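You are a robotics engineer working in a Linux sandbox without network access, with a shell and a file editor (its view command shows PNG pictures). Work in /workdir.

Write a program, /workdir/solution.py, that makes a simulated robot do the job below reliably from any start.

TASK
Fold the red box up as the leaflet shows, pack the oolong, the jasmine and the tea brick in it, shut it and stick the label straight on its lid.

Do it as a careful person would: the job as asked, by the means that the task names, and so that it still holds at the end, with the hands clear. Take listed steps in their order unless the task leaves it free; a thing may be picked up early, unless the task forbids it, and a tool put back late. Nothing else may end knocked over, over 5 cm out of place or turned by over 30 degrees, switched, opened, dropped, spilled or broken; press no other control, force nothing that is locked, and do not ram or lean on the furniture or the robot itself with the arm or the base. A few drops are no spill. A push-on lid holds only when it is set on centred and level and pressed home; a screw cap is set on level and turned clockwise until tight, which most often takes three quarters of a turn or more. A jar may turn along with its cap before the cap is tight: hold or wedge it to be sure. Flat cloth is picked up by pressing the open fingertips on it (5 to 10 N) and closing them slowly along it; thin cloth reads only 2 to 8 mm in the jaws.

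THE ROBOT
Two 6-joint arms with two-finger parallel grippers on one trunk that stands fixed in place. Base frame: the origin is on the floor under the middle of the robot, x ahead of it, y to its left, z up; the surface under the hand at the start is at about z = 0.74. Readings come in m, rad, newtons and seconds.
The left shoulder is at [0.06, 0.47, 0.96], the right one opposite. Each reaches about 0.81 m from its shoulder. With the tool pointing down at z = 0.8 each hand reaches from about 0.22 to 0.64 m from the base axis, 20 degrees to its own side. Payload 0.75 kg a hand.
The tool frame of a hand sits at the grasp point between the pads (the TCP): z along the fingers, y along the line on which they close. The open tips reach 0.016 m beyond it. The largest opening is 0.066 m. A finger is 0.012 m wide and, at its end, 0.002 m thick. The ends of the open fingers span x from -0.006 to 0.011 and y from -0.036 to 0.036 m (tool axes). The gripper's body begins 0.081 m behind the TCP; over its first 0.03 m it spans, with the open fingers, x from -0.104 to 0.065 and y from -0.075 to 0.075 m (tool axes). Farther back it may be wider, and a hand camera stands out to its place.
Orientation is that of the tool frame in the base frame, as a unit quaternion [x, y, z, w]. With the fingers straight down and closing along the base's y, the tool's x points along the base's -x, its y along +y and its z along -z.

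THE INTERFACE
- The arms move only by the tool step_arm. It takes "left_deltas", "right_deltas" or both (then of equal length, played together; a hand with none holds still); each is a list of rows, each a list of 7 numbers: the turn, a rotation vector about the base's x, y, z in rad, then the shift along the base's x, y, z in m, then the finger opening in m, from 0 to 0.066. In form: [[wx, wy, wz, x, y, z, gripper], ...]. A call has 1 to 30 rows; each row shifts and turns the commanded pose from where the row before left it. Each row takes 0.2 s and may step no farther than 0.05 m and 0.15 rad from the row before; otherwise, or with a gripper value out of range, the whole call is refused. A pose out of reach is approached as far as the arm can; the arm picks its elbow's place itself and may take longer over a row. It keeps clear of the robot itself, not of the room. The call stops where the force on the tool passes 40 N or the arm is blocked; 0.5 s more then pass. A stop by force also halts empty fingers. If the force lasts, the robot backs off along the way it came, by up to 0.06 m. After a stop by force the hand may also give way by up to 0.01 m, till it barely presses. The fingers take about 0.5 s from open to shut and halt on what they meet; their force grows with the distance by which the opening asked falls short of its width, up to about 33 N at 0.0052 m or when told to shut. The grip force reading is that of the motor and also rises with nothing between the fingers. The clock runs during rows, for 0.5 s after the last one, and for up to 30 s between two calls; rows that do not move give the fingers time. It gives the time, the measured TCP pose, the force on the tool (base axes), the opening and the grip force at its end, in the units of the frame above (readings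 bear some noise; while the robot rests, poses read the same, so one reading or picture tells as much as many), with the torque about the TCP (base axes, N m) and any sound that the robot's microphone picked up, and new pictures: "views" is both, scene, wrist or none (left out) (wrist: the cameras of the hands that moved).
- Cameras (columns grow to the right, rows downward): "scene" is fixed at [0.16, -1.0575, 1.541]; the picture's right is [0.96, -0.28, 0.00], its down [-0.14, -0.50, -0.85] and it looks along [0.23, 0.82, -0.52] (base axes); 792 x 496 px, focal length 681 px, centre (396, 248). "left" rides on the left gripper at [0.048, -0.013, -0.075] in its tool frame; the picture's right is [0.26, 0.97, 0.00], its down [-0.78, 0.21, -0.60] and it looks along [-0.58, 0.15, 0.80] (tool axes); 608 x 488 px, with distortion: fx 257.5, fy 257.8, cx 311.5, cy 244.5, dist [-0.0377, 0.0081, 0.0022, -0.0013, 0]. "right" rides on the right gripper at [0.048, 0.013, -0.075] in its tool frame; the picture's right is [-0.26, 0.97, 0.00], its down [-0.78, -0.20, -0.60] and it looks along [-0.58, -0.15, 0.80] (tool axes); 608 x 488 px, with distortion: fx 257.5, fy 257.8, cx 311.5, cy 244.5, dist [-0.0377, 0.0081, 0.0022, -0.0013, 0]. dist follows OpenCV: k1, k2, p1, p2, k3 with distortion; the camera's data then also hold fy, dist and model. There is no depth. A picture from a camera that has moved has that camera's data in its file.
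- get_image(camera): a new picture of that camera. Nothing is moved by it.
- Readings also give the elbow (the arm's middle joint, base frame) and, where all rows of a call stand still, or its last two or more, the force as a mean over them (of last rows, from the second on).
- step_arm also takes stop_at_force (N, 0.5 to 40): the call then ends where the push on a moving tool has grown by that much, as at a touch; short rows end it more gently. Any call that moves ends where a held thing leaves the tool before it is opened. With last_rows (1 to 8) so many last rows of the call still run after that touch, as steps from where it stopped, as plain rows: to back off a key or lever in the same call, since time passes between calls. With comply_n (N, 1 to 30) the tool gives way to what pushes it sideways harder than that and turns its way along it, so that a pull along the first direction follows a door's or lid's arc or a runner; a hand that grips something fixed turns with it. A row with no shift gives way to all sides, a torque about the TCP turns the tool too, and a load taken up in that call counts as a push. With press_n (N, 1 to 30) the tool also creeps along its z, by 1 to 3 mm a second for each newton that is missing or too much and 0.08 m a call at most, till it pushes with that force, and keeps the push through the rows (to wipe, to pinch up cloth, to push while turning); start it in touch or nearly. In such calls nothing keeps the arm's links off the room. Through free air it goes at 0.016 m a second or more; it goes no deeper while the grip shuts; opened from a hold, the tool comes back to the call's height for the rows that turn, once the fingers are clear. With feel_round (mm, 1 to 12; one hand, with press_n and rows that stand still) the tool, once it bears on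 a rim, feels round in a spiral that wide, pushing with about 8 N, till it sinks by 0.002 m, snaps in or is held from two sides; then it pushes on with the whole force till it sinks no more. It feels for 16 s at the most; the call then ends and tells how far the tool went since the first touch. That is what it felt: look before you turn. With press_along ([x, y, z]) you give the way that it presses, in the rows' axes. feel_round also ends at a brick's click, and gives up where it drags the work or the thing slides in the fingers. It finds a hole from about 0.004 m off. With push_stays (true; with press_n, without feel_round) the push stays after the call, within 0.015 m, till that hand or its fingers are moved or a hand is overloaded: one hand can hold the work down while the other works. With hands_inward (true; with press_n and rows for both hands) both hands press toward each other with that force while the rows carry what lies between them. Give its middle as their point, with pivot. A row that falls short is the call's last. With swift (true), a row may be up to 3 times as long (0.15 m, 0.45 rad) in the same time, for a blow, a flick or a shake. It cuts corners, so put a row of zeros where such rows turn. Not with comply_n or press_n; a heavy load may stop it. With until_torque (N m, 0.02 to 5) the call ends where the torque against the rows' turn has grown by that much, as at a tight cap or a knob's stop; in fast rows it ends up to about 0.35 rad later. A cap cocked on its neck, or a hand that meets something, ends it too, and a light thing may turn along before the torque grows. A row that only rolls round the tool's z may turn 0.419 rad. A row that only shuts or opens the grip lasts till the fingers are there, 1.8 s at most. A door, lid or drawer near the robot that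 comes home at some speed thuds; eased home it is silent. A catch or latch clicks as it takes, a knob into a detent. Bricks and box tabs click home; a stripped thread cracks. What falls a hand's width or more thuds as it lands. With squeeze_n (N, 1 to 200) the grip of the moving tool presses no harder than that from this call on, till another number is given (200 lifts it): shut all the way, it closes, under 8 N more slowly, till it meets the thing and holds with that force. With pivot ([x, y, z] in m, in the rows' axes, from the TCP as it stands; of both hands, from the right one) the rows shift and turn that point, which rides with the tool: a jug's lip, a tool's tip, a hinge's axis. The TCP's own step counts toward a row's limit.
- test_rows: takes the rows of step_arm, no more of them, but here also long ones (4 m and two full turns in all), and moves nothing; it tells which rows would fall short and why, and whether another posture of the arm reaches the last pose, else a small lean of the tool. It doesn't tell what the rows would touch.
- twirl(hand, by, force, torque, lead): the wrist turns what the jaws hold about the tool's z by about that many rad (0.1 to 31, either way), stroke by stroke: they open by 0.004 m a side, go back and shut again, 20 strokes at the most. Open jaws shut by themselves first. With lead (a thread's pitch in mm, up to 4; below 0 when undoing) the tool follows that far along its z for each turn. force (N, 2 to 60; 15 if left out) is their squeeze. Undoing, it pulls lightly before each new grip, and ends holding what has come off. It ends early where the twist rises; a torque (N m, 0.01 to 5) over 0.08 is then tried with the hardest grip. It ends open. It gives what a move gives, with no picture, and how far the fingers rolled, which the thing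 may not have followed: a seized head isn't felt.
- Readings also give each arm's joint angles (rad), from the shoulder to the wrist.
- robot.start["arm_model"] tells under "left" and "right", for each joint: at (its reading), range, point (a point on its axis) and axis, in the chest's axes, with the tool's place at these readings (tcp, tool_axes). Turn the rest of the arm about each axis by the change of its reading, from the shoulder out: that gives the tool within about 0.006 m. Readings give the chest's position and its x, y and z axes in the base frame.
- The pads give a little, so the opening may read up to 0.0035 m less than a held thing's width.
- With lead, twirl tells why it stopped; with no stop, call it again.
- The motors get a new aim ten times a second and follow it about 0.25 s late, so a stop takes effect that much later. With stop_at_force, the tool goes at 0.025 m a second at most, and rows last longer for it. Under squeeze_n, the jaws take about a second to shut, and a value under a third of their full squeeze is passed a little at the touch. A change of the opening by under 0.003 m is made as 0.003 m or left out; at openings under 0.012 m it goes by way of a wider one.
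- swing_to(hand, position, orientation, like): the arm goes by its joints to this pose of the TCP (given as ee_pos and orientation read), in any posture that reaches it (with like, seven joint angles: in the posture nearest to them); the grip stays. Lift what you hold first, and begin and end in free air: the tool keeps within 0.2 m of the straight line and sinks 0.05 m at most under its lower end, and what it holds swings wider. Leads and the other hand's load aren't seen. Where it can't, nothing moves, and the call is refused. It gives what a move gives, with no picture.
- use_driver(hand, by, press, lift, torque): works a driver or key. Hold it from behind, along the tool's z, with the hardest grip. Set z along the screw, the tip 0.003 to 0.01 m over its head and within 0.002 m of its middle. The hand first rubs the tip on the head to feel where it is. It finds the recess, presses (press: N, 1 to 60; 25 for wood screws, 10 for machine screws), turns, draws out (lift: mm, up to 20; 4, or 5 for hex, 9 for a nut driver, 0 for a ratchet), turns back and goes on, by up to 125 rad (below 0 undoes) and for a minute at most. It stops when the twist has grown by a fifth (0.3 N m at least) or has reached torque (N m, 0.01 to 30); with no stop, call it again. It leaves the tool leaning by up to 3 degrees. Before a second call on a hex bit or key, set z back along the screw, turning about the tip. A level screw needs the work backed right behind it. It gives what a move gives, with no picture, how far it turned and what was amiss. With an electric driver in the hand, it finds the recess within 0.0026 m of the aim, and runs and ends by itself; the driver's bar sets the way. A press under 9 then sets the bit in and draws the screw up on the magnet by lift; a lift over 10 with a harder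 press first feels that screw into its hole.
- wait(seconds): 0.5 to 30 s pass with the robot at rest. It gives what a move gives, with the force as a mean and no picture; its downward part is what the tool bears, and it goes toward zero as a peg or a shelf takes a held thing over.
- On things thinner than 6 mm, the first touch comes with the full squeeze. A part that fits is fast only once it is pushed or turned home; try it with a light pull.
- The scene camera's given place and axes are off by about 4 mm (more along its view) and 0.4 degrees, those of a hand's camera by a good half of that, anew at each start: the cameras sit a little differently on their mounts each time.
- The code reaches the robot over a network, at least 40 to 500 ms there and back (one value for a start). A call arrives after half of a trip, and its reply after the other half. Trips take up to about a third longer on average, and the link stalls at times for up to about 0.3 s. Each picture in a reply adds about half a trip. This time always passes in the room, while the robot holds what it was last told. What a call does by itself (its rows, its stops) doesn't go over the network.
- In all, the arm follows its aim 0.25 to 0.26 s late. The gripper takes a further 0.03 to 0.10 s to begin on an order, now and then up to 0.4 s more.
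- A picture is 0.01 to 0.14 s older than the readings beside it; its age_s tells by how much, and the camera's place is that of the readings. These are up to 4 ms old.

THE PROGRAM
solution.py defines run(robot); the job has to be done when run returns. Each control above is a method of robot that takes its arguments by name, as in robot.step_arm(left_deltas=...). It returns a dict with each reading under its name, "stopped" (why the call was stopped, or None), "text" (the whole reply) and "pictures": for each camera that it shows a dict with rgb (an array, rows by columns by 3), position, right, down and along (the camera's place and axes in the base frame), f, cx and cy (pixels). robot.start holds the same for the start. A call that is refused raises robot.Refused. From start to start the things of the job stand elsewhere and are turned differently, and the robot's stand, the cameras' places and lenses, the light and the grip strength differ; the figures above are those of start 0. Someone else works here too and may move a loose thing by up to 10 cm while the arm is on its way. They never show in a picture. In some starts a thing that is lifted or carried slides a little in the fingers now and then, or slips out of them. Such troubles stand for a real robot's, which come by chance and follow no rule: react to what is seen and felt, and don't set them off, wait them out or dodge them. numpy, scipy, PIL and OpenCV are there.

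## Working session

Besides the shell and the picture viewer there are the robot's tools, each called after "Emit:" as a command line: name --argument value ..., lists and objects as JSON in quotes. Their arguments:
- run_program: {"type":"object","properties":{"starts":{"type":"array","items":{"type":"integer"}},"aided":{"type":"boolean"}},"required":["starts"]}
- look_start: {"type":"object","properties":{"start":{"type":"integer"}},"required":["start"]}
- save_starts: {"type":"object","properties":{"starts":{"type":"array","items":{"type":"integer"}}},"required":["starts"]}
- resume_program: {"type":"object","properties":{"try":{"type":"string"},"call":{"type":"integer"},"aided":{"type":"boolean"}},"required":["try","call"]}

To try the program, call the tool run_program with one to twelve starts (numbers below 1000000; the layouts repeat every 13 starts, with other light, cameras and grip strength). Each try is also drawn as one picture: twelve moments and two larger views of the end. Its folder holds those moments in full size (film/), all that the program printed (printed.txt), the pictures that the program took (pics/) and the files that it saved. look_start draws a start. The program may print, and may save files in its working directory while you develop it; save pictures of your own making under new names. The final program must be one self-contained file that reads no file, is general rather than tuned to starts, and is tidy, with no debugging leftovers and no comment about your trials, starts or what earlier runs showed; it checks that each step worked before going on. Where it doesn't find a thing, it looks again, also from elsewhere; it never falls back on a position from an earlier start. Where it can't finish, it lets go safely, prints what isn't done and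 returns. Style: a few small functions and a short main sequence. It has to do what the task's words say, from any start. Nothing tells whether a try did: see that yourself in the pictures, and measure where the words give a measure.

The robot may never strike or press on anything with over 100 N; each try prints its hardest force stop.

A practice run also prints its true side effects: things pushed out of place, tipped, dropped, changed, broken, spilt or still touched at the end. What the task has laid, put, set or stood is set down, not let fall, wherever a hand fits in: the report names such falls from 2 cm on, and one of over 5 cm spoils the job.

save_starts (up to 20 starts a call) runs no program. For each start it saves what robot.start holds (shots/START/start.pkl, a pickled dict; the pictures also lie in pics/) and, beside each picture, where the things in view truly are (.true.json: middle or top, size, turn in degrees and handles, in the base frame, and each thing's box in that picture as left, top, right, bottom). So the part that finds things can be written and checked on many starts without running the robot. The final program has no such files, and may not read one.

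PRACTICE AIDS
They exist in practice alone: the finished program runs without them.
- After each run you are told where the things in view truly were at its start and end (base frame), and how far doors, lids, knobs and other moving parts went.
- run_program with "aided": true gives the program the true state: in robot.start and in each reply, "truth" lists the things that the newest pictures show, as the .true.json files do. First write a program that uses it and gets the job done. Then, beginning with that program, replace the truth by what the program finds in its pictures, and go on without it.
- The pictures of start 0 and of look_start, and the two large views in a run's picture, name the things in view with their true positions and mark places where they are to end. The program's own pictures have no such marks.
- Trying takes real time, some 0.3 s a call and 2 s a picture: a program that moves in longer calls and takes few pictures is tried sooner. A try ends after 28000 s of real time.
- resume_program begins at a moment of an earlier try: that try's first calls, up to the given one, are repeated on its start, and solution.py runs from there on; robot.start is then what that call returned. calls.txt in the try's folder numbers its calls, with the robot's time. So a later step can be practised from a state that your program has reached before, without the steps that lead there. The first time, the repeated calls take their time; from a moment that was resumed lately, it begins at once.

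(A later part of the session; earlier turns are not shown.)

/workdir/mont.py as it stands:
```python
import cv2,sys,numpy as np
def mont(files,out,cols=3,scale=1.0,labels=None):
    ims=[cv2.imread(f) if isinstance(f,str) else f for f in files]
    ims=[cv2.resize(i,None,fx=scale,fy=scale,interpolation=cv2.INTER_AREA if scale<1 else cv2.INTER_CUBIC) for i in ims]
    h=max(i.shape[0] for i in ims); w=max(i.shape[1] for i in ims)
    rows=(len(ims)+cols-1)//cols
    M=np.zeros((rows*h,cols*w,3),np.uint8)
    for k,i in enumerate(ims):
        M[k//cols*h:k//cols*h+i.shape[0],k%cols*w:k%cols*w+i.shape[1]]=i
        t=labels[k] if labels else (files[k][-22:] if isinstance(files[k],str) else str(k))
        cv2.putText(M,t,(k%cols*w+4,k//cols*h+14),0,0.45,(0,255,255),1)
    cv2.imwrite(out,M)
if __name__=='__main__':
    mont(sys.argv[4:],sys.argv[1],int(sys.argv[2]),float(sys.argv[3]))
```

Emit:
run_program --starts '[0]' --aided true

```text
start 0: the program ran to its end; ended at 33 s after 25 calls; force stops 0; side effects: none; picture: runs/003_start0/film.png
truly, at the start (base frame, m): red box middle [0.391, -0.052, 0.741], turned -78.0 degrees; oolong middle [0.426, 0.23, 0.758], turned -20.0 degrees; red box inside top [0.395, -0.051, 0.743], turned -78.0 degrees; jasmine middle [0.458, 0.33, 0.758], turned -70.0 degrees; tea brick middle [0.56, 0.278, 0.751], turned -103.0 degrees; label middle [0.614, -0.353, 0.815], turned -59.0 degrees; red box front wall middle [0.316, -0.068, 0.741], turned to 0.0 degrees (shut 90.0, open 0.0); red box right front ear middle [0.341, -0.178, 0.741], turned to -0.0 degrees (shut 90.0, open 0.0); red box right outer wall middle [0.417, -0.168, 0.741], turned to -0.0 degrees (shut 90.0, open 0.0); red box right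 wall top middle [0.423, -0.196, 0.741], turned to -0.0 degrees (shut 90.0, open 0.0); red box back wall middle [0.466, -0.035, 0.741], turned to -0.0 degrees (shut 90.0, open 0.0); red box left front ear middle [0.293, 0.041, 0.741], turned to -0.0 degrees (shut 90.0, open 0.0); red box left inner wall middle [0.353, 0.12, 0.741], turned to 0.0 degrees (shut 90.0, open 0.0); red box right back ear middle [0.489, -0.145, 0.741], turned to 0.0 degrees (shut 90.0, open 0.0); red box right inner wall middle [0.429, -0.224, 0.741], turned to 0.0 degrees (shut 90.0, open 0.0); red box left outer wall middle [0.365, 0.064, 0.741], turned to -0.0 degrees (shut 90.0, open 0.0)
truly, at the end (base frame, m): red box middle [0.391, -0.052, 0.741], turned -78.0 degrees; oolong middle [0.426, 0.23, 0.758], turned -20.0 degrees; red box inside top [0.395, -0.051, 0.743], turned -78.0 degrees; jasmine middle [0.458, 0.33, 0.758], turned -70.0 degrees; tea brick middle [0.56, 0.278, 0.751], turned -103.0 degrees; label middle [0.614, -0.353, 0.815], turned -59.0 degrees; red box front wall middle [0.316, -0.068, 0.741], turned to 0.0 degrees (shut 90.0, open 0.0); red box right front ear middle [0.341, -0.178, 0.741], turned to -0.0 degrees (shut 90.0, open 0.0); red box right outer wall middle [0.417, -0.168, 0.741], turned to -0.0 degrees (shut 90.0, open 0.0); red box right wall top middle [0.423, -0.196, 0.741], turned to -0.0 degrees (shut 90.0, open 0.0); red box left front ear middle [0.293, 0.041, 0.741], turned to -0.0 degrees (shut 90.0, open 0.0); red box back wall middle [0.466, -0.035, 0.741], turned to -0.0 degrees (shut 90.0, open 0.0); red box right inner wall middle [0.429, -0.224, 0.741], turned to 0.0 degrees (shut 90.0, open 0.0); red box right back ear middle [0.489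, -0.145, 0.741], turned to 0.0 degrees (shut 90.0, open 0.0); red box left wall top middle [0.359, 0.093, 0.741], turned to -0.0 degrees (shut 90.0, open 0.0); red box left outer wall middle [0.365, 0.064, 0.741], turned to -0.0 degrees (shut 90.0, open 0.0)
truly, parts that move: red box front wall turns from 90 (shut) to 0 (open) degrees: 0 at the start, 0 to 0 on the way, 0 at the end; red box right front ear turns from 90 (shut) to 0 (open) degrees: -0 at the start, -0 to -0 on the way, -0 at the end; red box right outer wall turns from 90 (shut) to 0 (open) degrees: -0 at the start, -0 to -0 on the way, -0 at the end; red box right wall top turns from 90 (shut) to 0 (open) degrees: -0 at the start, -0 to -0 on the way, -0 at the end; red box back wall turns from 90 (shut) to 0 (open) degrees: -0 at the start, -0 to -0 on the way, -0 at the end; red box left front ear turns from 90 (shut) to 0 (open) degrees: -0 at the start, -0 to -0 on the way, -0 at the end; red box left inner wall turns from 90 (shut) to 0 (open) degrees: 0 at the start, 0 to 0 on the way, 0 at the end; red box right back ear turns from 90 (shut) to 0 (open) degrees: 0 at the start, 0 to 0 on the way, 0 at the end
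524]
chest position: [-0.0, 0.0001, 0.96]
chest axes: [[1.0, 0.0, 0.0], [0.0, 1.0, 0.0], [0.0, 0.0, 1.0]]
dict_keys(['stopped', 'text', 't', 'left_ee_pos', 'left_orientation', 'left_wrist_force', 'left_ft_torque', 'left_gripper_width', 'left_finger_force', 'left_joint angles', 'left_elbow', 'right_ee_pos', 'right_orientation', 'right_wrist_force', 'right_ft_torque', 'right_gripper_width', 'right_finger_force', 'right_joint angles', 'right_elbow', "left joints allow a turn about the tool's z of", 'chest position', 'chest axes', 'truth', 'pictures'])
4.0 [0.418, 0.1189, 0.9855] [0.116, 0.747, -0.101, 0.647] [1.3, -1.1, 4.8]
5.0 [0.4181, 0.1189, 0.9853] [0.116, 0.747, -0.101, 0.647] [1.0, -1.9, 4.4]
5.9 [0.4181, 0.1191, 0.985] [0.117, 0.747, -0.1, 0.646] [0.7, -0.6, 4.5]
6.8 [0.4182, 0.1194, 0.9848] [0.117, 0.747, -0.1, 0.646] [-0.1, 0.0, 2.5]
7.8 [0.4181, 0.1199, 0.9846] [0.118, 0.747, -0.098, 0.647] [-0.1, 0.0, -1.2]
8.7 [0.4185, 0.1205, 0.9835] [0.121, 0.749, -0.095, 0.645] [-0.8, 0.1, -1.5]
9.6 [0.4185, 0.1206, 0.9828] [0.122, 0.75, -0.094, 0.644] [-0.7, -0.7, -3.2]
10.5 [0.4185, 0.1207, 0.9828] [0.121, 0.75, -0.094, 0.643] [0.0, -0.3, -0.8]
11.5 [0.4185, 0.1203, 0.9831] [0.12, 0.75, -0.096, 0.643] [-0.2, -1.2, -0.1]
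12.4 [0.4188, 0.12, 0.984] [0.119, 0.749, -0.099, 0.645] [-0.1, -1.6, 2.7]
13.3 [0.419, 0.12, 0.9845] [0.117, 0.747, -0.101, 0.646] [-0.6, -0.4, 4.2]
14.3 [0.4193, 0.1199, 0.9825] [0.116, 0.747, -0.101, 0.646] [-0.5, -0.5, 3.6]
15.2 [0.4194, 0.1198, 0.98] [0.116, 0.747, -0.101, 0.646] [0.5, -1.1, 4.2]
right n 7 t 17.3 real 0.72 err [0.0001 0.0008 0.0002] [-0.012  0.016  0.   ] None [7.1, 7.0, -0.1]
left n 7 t 19.5 real 1.14 err [-0.0032  0.0013 -0.0078] [ 0.0118 -0.002  -0.003 ] None [-11.3, 12.3, -1.0]
left n 3 t 20.9 real 0.79 err [ 0.0045 -0.0008 -0.019 ] [0.0146 0.0213 0.004 ] None [12.0, -11.6, -1.2]
left n 11 t 24.4 real 0.99 err [ 0.0002 -0.0015  0.0207] [-0.0147  0.04    0.0002] None [6.0, -6.0, -0.8]
right n 7 t 26.5 real 0.63 err [-0.0024 -0.0042  0.0047] [ 0.012 -0.02   0.002] None [-5.4, -9.6, 0.0]
right n 12 t 30.0 real 0.92 err [0.0018 0.004  0.0003] [ 0.0014  0.0212 -0.0057] None [-0.3, 1.3, 1.0]
right n 1 t 31.7 real 0.82 err [-0.0005 -0.0027 -0.0084] [-0.0212  0.0127  0.0071] None [6.4, 7.3, 0.0]
dict_keys(['stopped', 'text', 'taken', 'truth', 'pictures'])
taken
right hand would fall short: row 1 (row 1: joint 2 at its end (1 is at the shoulder); short by 0.287 m and 0.0 rad; no clear posture reaches the last pose from here)
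```

```bash
cd /workdir; head -40 runs/003_start0/printed.txt; ls -R runs/003_start0; cat runs/003_start0/calls.txt | cut -c1-200; python3 mont.py v/a.png 3 1 runs/003_start0/pics/00[1-9]*.png runs/003_start0/pics/0[1-9]*.png
```

```text
['Refused', 'start']
left n 11 t 2.9 real 1.63 err [-0.0021 -0.0008  0.0059] [-0.0054  0.0055 -0.0139] None [1.5, -2.3, 4.0]
t: 2.9
left_ee_pos: [0.4179, 0.1192, 0.9859]
left_orientation: [0.113, 0.749, -0.102, 0.646]
left_wrist_force: [1.5, -2.3, 4.0]
left_ft_torque: [0.03, 0.22, -0.06]
left_gripper_width: 0.066
left_finger_force: 0.1
left_joint angles: [1.044, 0.255, 0.0, 2.14, -2.152, 0.92, 2.536]
left_elbow: [0.1268, 0.355, 1.2349]
right_ee_pos: [0.3424, -0.0894, 1.0342]
right_orientation: [0.0, 1.0, -0.003, -0.003]
right_wrist_force: [4.0, 4.2, 3.8]
right_ft_torque: [-0.16, 0.09, 0.01]
right_gripper_width: 0.066
right_finger_force: 0.0
right_joint angles: [0.932, 0.421, 0.0, 1.07, 0.0, 1.662, 0.93]
right_elbow: [0.1648, -0.3279, 1.21]
left joints allow a turn about the tool's z of: [5.585, -0.524]
chest position: [-0.0, 0.0001, 0.96]
chest axes: [[1.0, 0.0, 0.0], [0.0, 1.0, 0.0], [0.0, 0.0, 1.0]]
dict_keys(['stopped', 'text', 't', 'left_ee_pos', 'left_orientation', 'left_wrist_force', 'left_ft_torque', 'left_gripper_width', 'left_finger_force', 'left_joint angles', 'left_elbow', 'right_ee_pos', 'right_orientation', 'right_wrist_force', 'right_ft_torque', 'right_gripper_width', 'right_finger_force', 'right_joint angles', 'right_elbow', "left joints allow a turn about the tool's z of", 'chest position', 'chest axes', 'truth', 'pictures'])
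4.0 [0.418, 0.1189, 0.9855] [0.116, 0.747, -0.101, 0.647] [1.3, -1.1, 4.8]
5.0 [0.4181, 0.1189, 0.9853] [0.116, 0.747, -0.101, 0.647] [1.0, -1.9, 4.4]
5.9 [0.4181, 0.1191, 0.985] [0.117, 0.747, -0.1, 0.646] [0.7, -0.6, 4.5]
6.8 [0.4182, 0.1194, 0.9848] [0.117, 0.747, -0.1, 0.646] [-0.1, 0.0, 2.5]
7.8 [0.4181, 0.1199, 0.9846] [0.118, 0.747, -0.098, 0.647] [-0.1, 0.0, -1.2]
8.7 [0.4185, 0.1205, 0.9835] [0.121, 0.749, -0.095, 0.645] [-0.8, 0.1, -1.5]
9.6 [0.4185, 0.1206, 0.9828] [0.122, 0.75, -0.094, 0.644] [-0.7, -0.7, -3.2]
10.5 [0.4185, 0.1207, 0.9828] [0.121, 0.75, -0.094, 0.643] [0.0, -0.3, -0.8]
11.5 [0.4185, 0.1203, 0.9831] [0.12, 0.75, -0.096, 0.643] [-0.2, -1.2, -0.1]
12.4 [0.4188, 0.12, 0.984] [0.119, 0.749, -0.099, 0.645] [-0.1, -1.6, 2.7]
13.3 [0.419, 0.12, 0.9845] [0.117, 0.747, -0.101, 0.646] [-0.6, -0.4, 4.2]
14.3 [0.4193, 0.1199, 0.9825] [0.116, 0.747, -0.101, 0.646] [-0.5, -0.5, 3.6]
15.2 [0.4194, 0.1198, 0.98] [0.116, 0.747, -0.101, 0.646] [0.5, -1.1, 4.2]
right n 7 t 17.3 real 0.72 err [0.0001 0.0008 0.0002] [-0.012  0.016  0.   ] None [7.1, 7.0, -0.1]
left n 7 t 19.5 real 1.14 err [-0.0032  0.0013 -0.0078] [ 0.0118 -0.002  -0.003 ] None [-11.3, 12.3, -1.0]
left n 3 t 20.9 real 0.79 err [ 0.0045 -0.0008 -0.019 ] [0.0146 0.0213 0.004 ] None [12.0, -11.6, -1.2]
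left n 11 t 24.4 real 0.99 err [ 0.0002 -0.0015  0.0207] [-0.0147  0.04    0.0002] None [6.0, -6.0, -0.8]
runs/003_start0:
calls.txt
film
film.png
pics
printed.txt
solution.py

runs/003_start0/film:
00_0s.png
01_3s.png
02_3s.png
03_9s.png
04_14s.png
05_14s.png
06_19s.png
07_19s.png
08_26s.png
09_32s.png
10_32s.png
11_33s.png

runs/003_start0/pics:
000_left.json
000_left.png
000_right.json
000_right.png
000_scene.json
000_scene.png
001_left.json
001_left.png
001_scene.json
001_scene.png
018_left.json
018_left.png
020_left.json
020_left.png
024_left.json
024_left.png
026_left.json
026_left.png
027_right.json
027_right.png
029_left.json
029_left.png
1 2.9 s step_arm
2 4.0 s step_arm
3 5.0 s step_arm
4 5.9 s step_arm
5 6.8 s step_arm
6 7.8 s step_arm
7 8.7 s step_arm
8 9.6 s step_arm
9 10.5 s step_arm
10 11.5 s step_arm
11 12.4 s step_arm
12 13.3 s step_arm
13 14.3 s step_arm
14 15.2 s step_arm
15 17.3 s step_arm
16 19.5 s step_arm
17 20.9 s step_arm
18 24.4 s step_arm
19 26.5 s step_arm
20 26.7 s get_image
21 30.0 s step_arm
22 30.2 s get_image
23 31.7 s step_arm
24 32.1 s get_image
25 32.4 s test_rows
```

View /workdir/v/a.png

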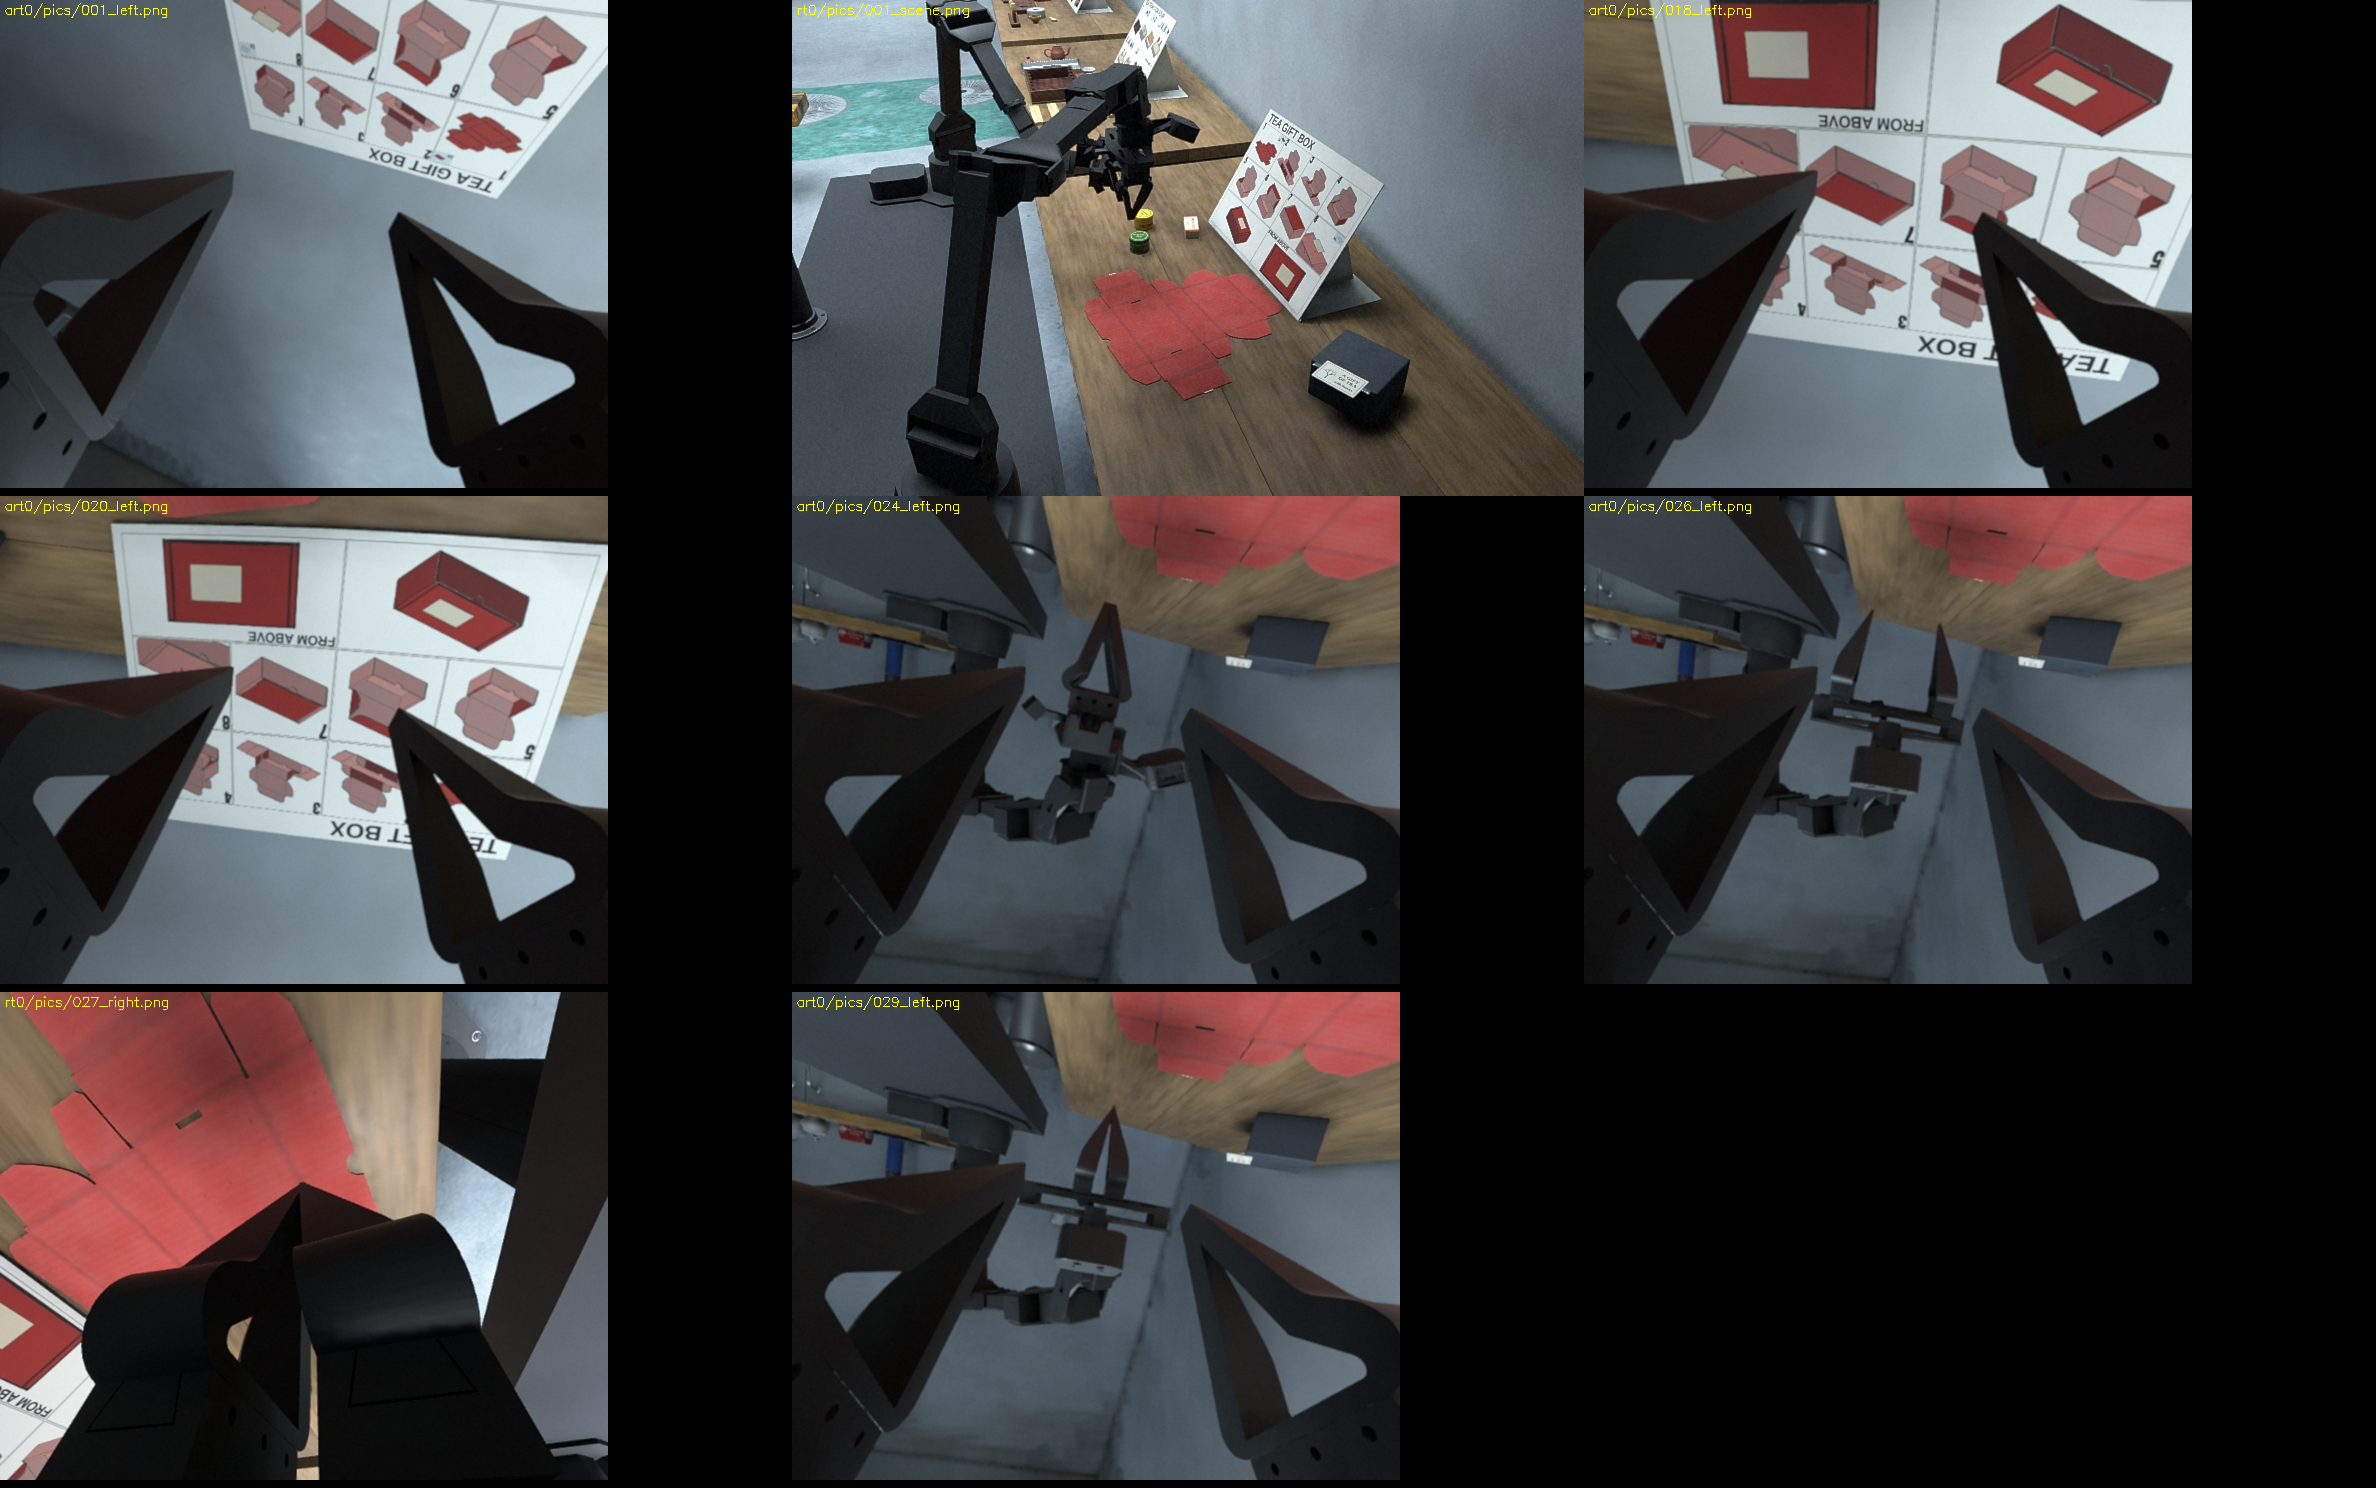

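```bash
cd /workdir; python3 - <<'E'
import cv2,numpy as np
from mont import mont
a=cv2.imread('runs/003_start0/pics/020_left.png')[::-1,::-1]
b=cv2.imread('runs/003_start0/pics/001_left.png')[::-1,::-1]
mont([a[230:488,0:520],b[270:488,0:400]],'v/a.png',1,3)
ims=[]
for s in range(13):
    i=cv2.imread(f'shots/{s}/pics/000_scene.png')
    hsv=cv2.cvtColor(i,cv2.COLOR_BGR2HSV)
    m=((hsv[...,1]<50)&(hsv[...,2]>185)).astype(np.uint8)
    m=cv2.morphologyEx(m,cv2.MORPH_CLOSE,np.ones((5,5)))
    ims.append(i)
cs={0:(492,272),1:(212,205),2:(300,225),3:(290,190),4:(548,275),5:(585,255),6:(585,250),7:(497,250),8:(462,142),9:(292,182),10:(535,245),11:(562,265),12:(545,232)}
o=[]
for s,(x,y) in cs.items():
    o.append(cv2.resize(cv2.getRectSubPix(ims[s],(90,90),(x,y)),None,fx=4,fy=4,interpolation=cv2.INTER_CUBIC))
mont(o,'v/b.png',5,1)
E
```

```text
(no output)
```

View /workdir/v/a.png

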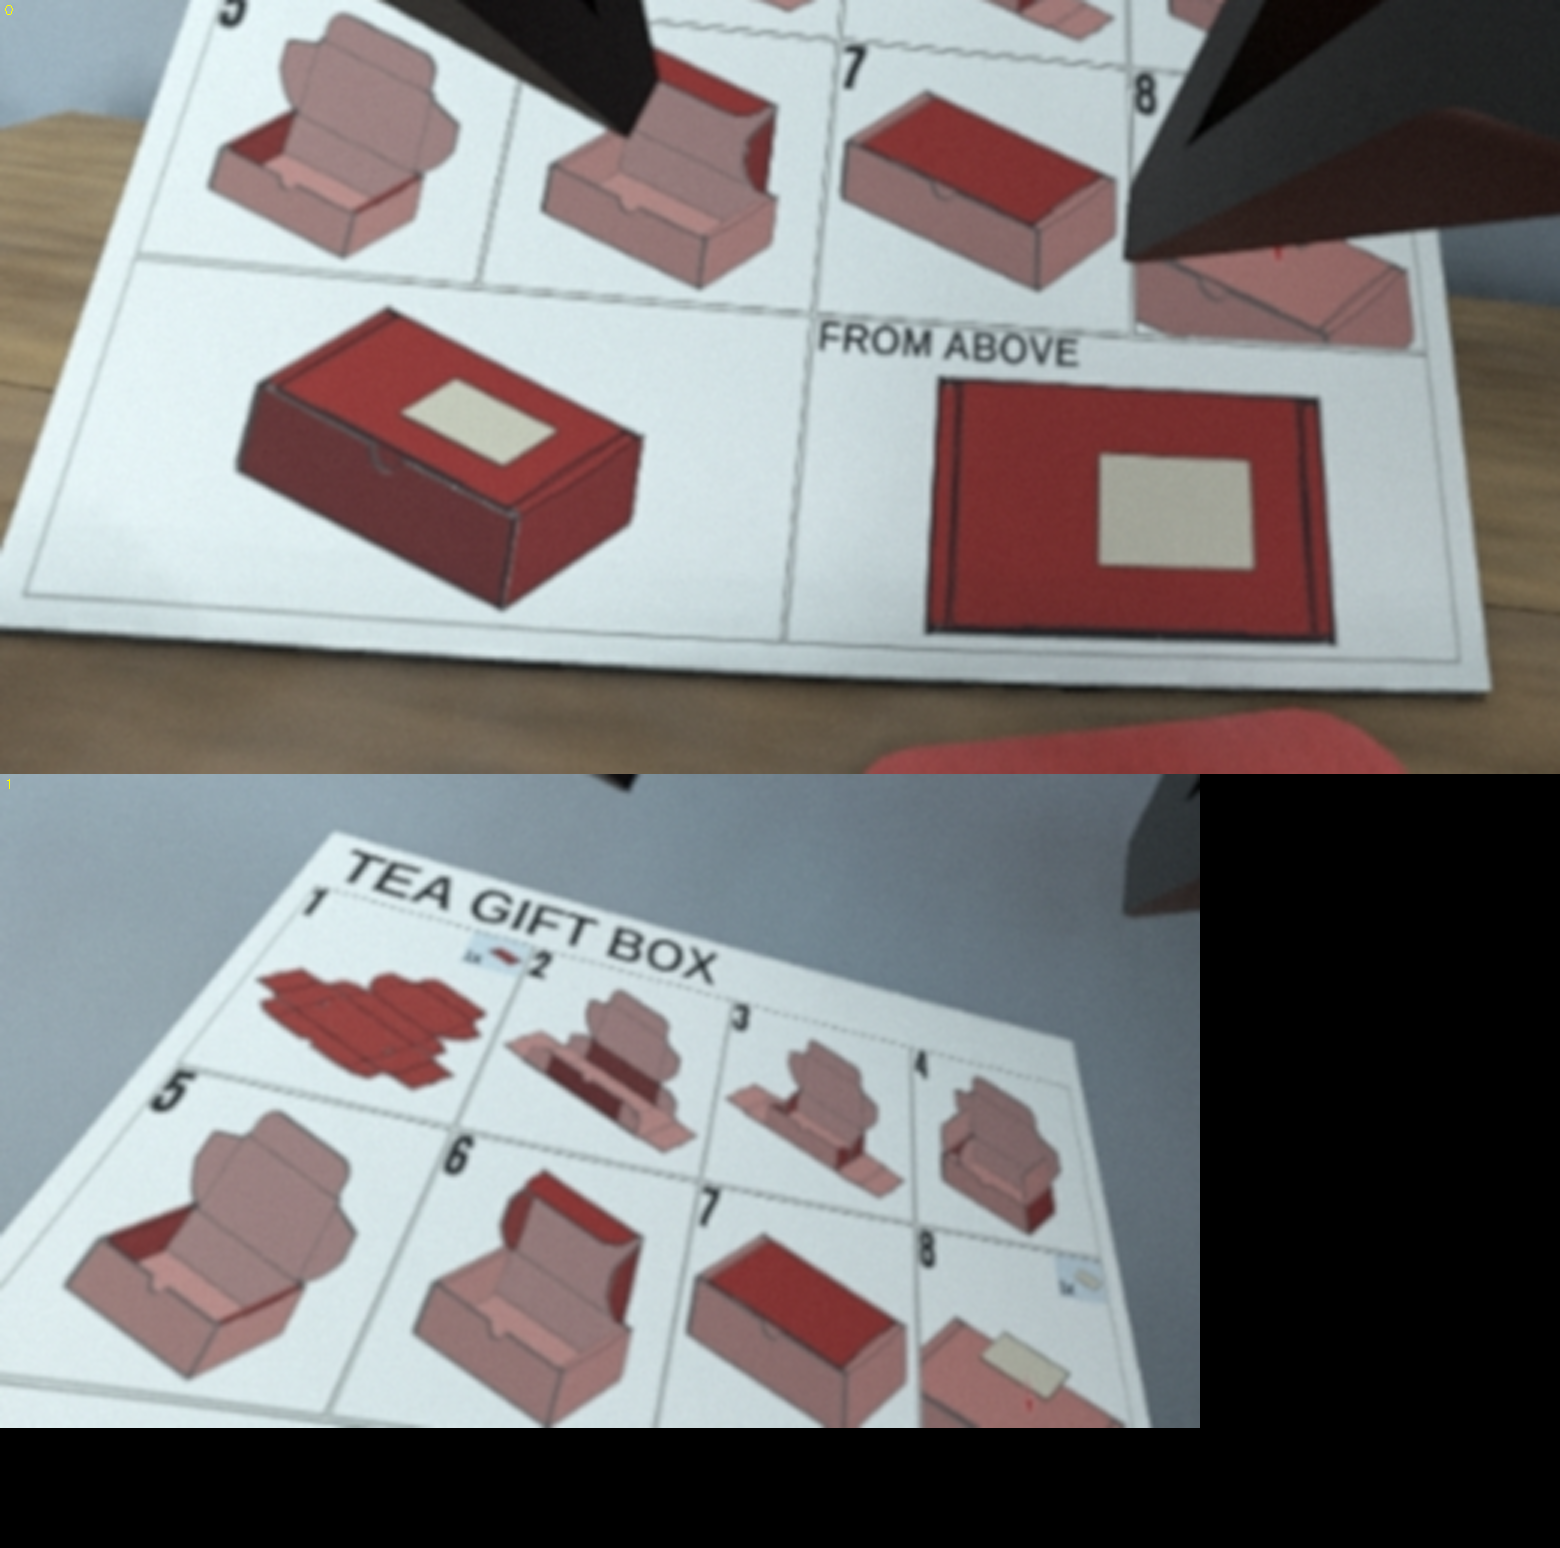

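View /workdir/v/b.png

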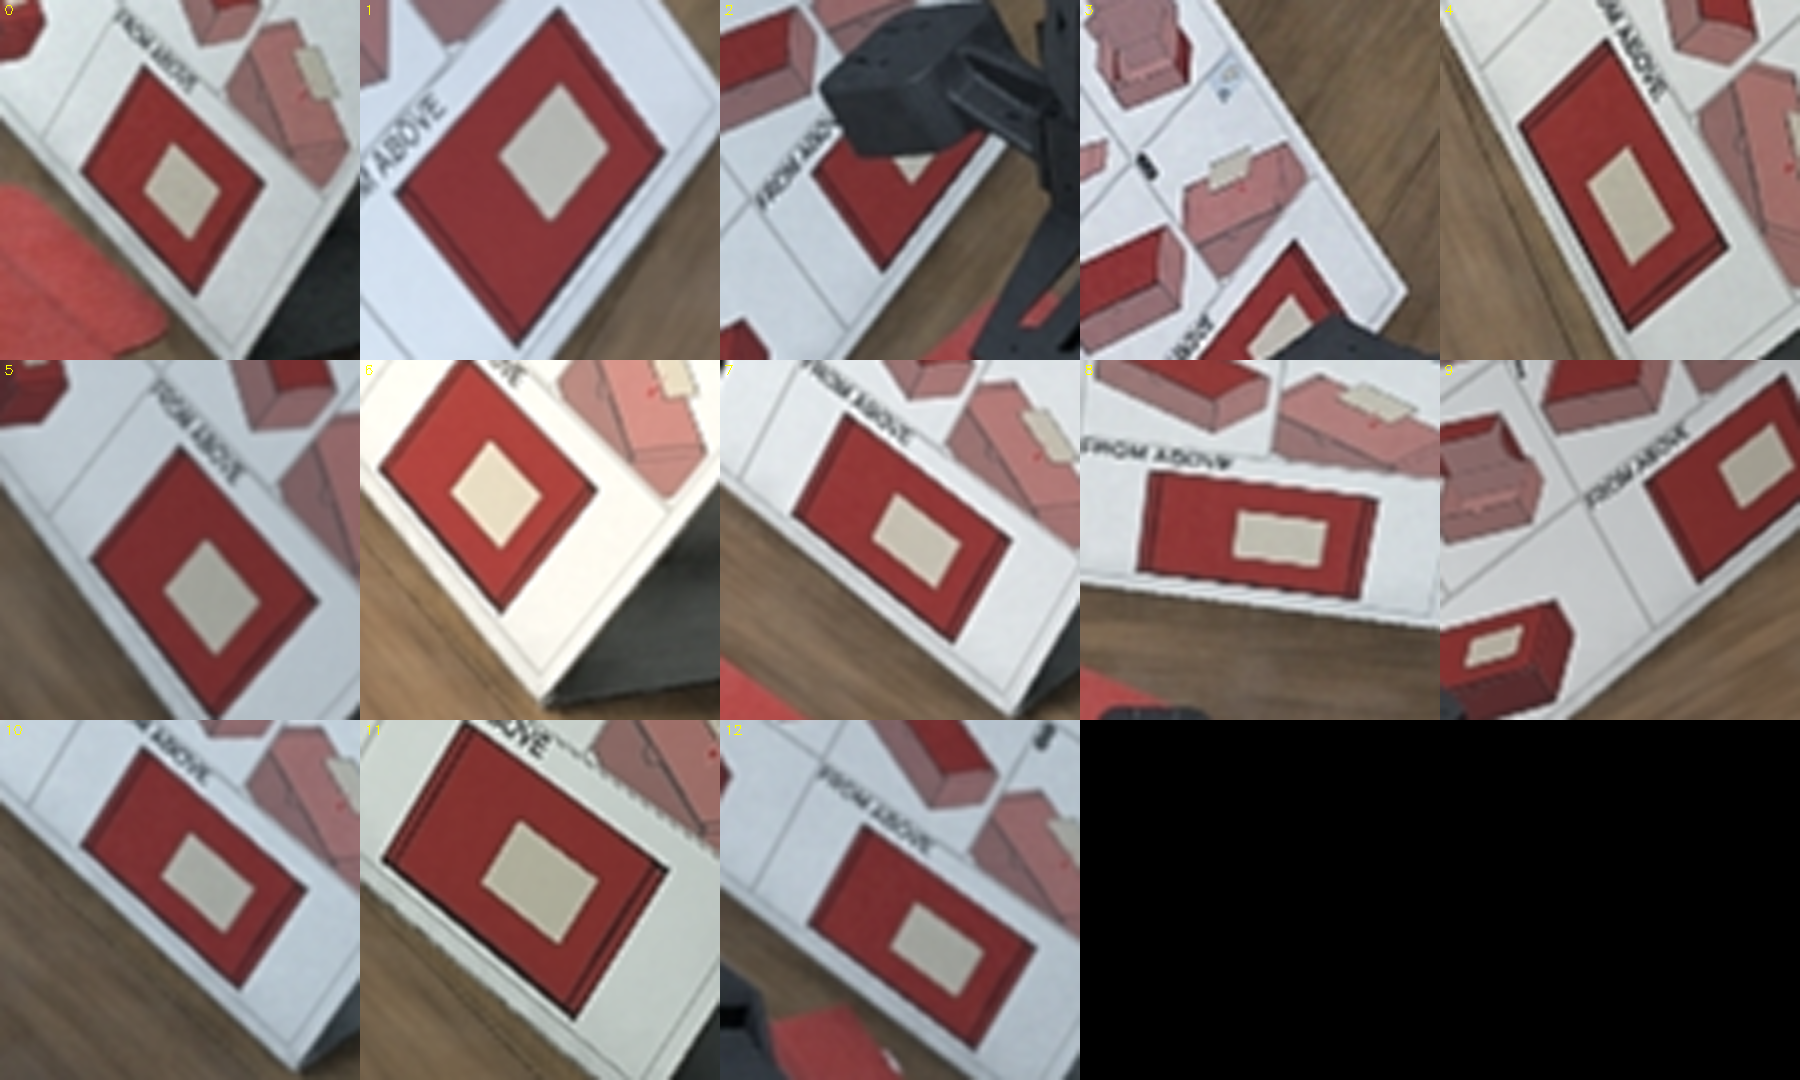

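```bash
cd /workdir; cat > rect.py <<'E'
import cv2,json,numpy as np
def proj(c,P):
    R=np.array([c['right'],c['down'],c['along']]); Q=(P-np.array(c['position']))@R.T
    x=Q[...,0]/Q[...,2]; y=Q[...,1]/Q[...,2]
    if 'dist' in c:
        k1,k2,p1,p2,k3=c['dist']; r=x*x+y*y; g=1+k1*r+k2*r*r
        x,y=x*g+2*p1*x*y+p2*(r+2*x*x),y*g+p1*(r+2*y*y)+2*p2*x*y
    return np.stack([c['f']*x+c['cx'],c.get('fy',c['f'])*y+c['cy']],-1)
def truth(s):
    T={}
    for c in ['scene','left','right']:
        for t in json.load(open(f'shots/{s}/pics/000_{c}.true.json'))['things']: T[t['name']]=t
    return T
def boxpose(T):
    b=T['red box']; c=np.array(b['centre']); y=np.radians(b['yaw'])
    if 'red box left inner wall' in T and 'red box right inner wall' in T:
        d=np.array(T['red box right inner wall']['handles'][0])-np.array(T['red box left inner wall']['handles'][0]); y=np.arctan2(d[1],d[0])
    return c,y
if __name__=='__main__':
  for s in [1,11]:
    c,y=boxpose(truth(s))
    cam=json.load(open(f'shots/{s}/pics/000_scene.json')); im=cv2.imread(f'shots/{s}/pics/000_scene.png')
    k=4
    U,V=np.meshgrid(np.arange(-220,220,1/k),np.arange(270,-120,-1/k))
    P=np.stack([c[0]+(U*np.cos(y)-V*np.sin(y))/1000,c[1]+(U*np.sin(y)+V*np.cos(y))/1000,0*U+0.7425],-1)
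    m=proj(cam,P).astype(np.float32)
    o=cv2.remap(im,m[...,0],m[...,1],cv2.INTER_CUBIC)
    for u in range(-200,201,20):
        cv2.putText(o,str(u),((u+220)*k-12,14),0,0.45,(255,255,255))
        for v in range(-100,261,20):
            cv2.circle(o,((u+220)*k,(270-v)*k),1,(255,255,0),-1)
            if u==0: cv2.putText(o,str(v),(2,(270-v)*k+4),0,0.45,(255,255,255))
    cv2.imwrite(f'v/r{s}.png',o)
E
python3 rect.py
```

```text
(no output)
```

View /workdir/v/r1.png

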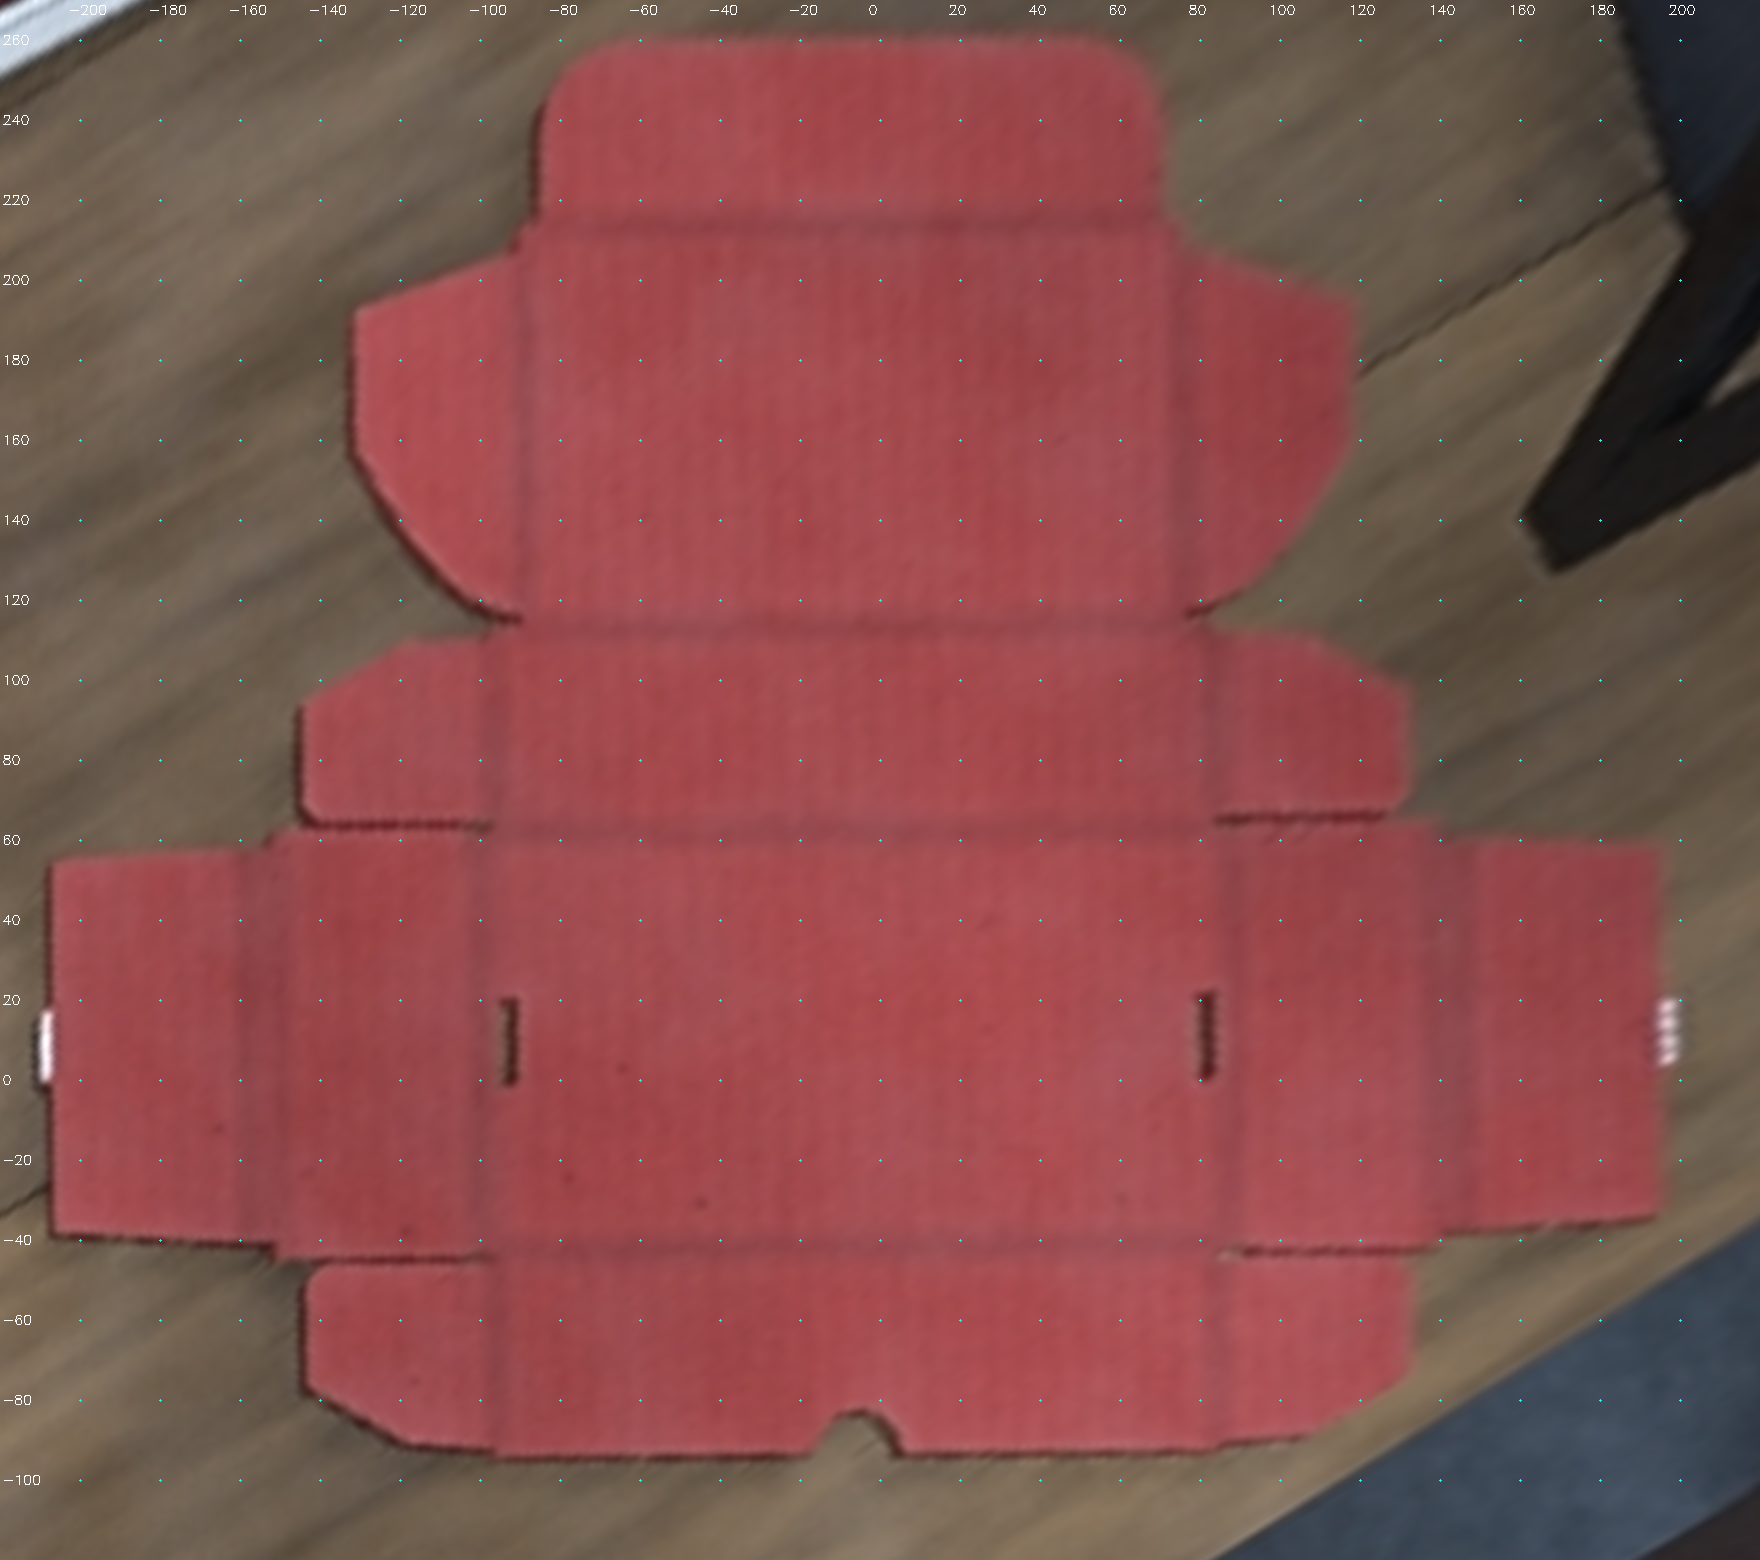

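```bash
cd /workdir
cat > kin.py <<'E'
import numpy as np
from scipy.spatial.transform import Rotation as Rot
def rot(axis,a):
    return Rot.from_rotvec(np.asarray(axis,float)/np.linalg.norm(axis)*a).as_matrix()
def rx(a): c,s=np.cos(a),np.sin(a); return np.array([[1,0,0],[0,c,-s],[0,s,c]])
def ry(a): c,s=np.cos(a),np.sin(a); return np.array([[c,0,s],[0,1,0],[-s,0,c]])
def rz(a): c,s=np.cos(a),np.sin(a); return np.array([[c,-s,0],[s,c,0],[0,0,1]])
L1,L2,L3,BEND=0.3059,0.3,0.2,0.1974
TOOL=np.array([[0,0,1.],[0,1,0],[-1,0,0]])
def fk(side,q):
    R=rz(-side*q[0])@ry(q[1]); p=np.array([0.06,0.47*side,0.96])+R@np.array([0.06,0,0.3])
    R=R@ry(q[2]-np.pi/2); p=p+R[:,0]*L2
    R=R@rx(-side*q[3])@ry(q[4])@rx(-side*q[5]); p=p+R[:,0]*L3
    return p,R@TOOL
if __name__=='__main__':
    import pickle
    np.set_printoptions(precision=4,suppress=True)
    for s in [0,1,5,9]:
        d=pickle.load(open(f'shots/{s}/start.pkl','rb'))
        for h,side in [('left',1),('right',-1)]:
            m=d['arm_model'][h]; q=np.delete(m['at'],2); p,R=fk(side,q)
            print(h,p-np.array(m['tcp'])-[0,0,0.96],Rot.from_matrix(R@np.array(m['tool_axes'])).as_rotvec(),m['point'][1],d['chest position'])
    print(fk(1,[1.044, 0.255, 2.14, -2.152, 0.92, 2.536])[0],Rot.from_matrix(fk(1,[1.044, 0.255, 2.14, -2.152, 0.92, 2.536])[1]).as_quat())
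E
python3 kin.py
```

```text
left [ 0.0001 -0.0004 -0.0004] [ 0.0001  0.0009 -0.0009] [0.06, 0.47, 0.0] [-0.0, 0.0001, 0.96]
right [ 0.0002  0.0003 -0.0005] [-0.      0.0008  0.0007] [0.06, -0.47, 0.0] [-0.0, 0.0001, 0.96]
left [ 0.0003 -0.0002 -0.0003] [-0.      0.0007 -0.0007] [0.06, 0.47, 0.0] [0.0, 0.0002, 0.96]
right [ 0.0001  0.0004 -0.0004] [0.0001 0.0007 0.0008] [0.06, -0.47, 0.0] [0.0, 0.0002, 0.96]
left [ 0.0002 -0.0004 -0.0003] [-0.0001  0.0007 -0.0009] [0.06, 0.47, 0.0] [0.0001, 0.0001, 0.96]
right [ 0.0002  0.0003 -0.0004] [0.0001 0.0007 0.0008] [0.06, -0.47, 0.0] [0.0001, 0.0001, 0.96]
left [ 0.0003 -0.0003 -0.0003] [ 0.      0.0008 -0.0008] [0.06, 0.47, 0.0] [0.0, 0.0002, 0.9601]
right [ 0.0001  0.0003 -0.0004] [-0.      0.0008  0.0008] [0.06, -0.47, 0.0] [0.0, 0.0002, 0.9601]
[0.4182 0.1186 0.9854] [ 0.1135  0.7491 -0.1015  0.6447]
```

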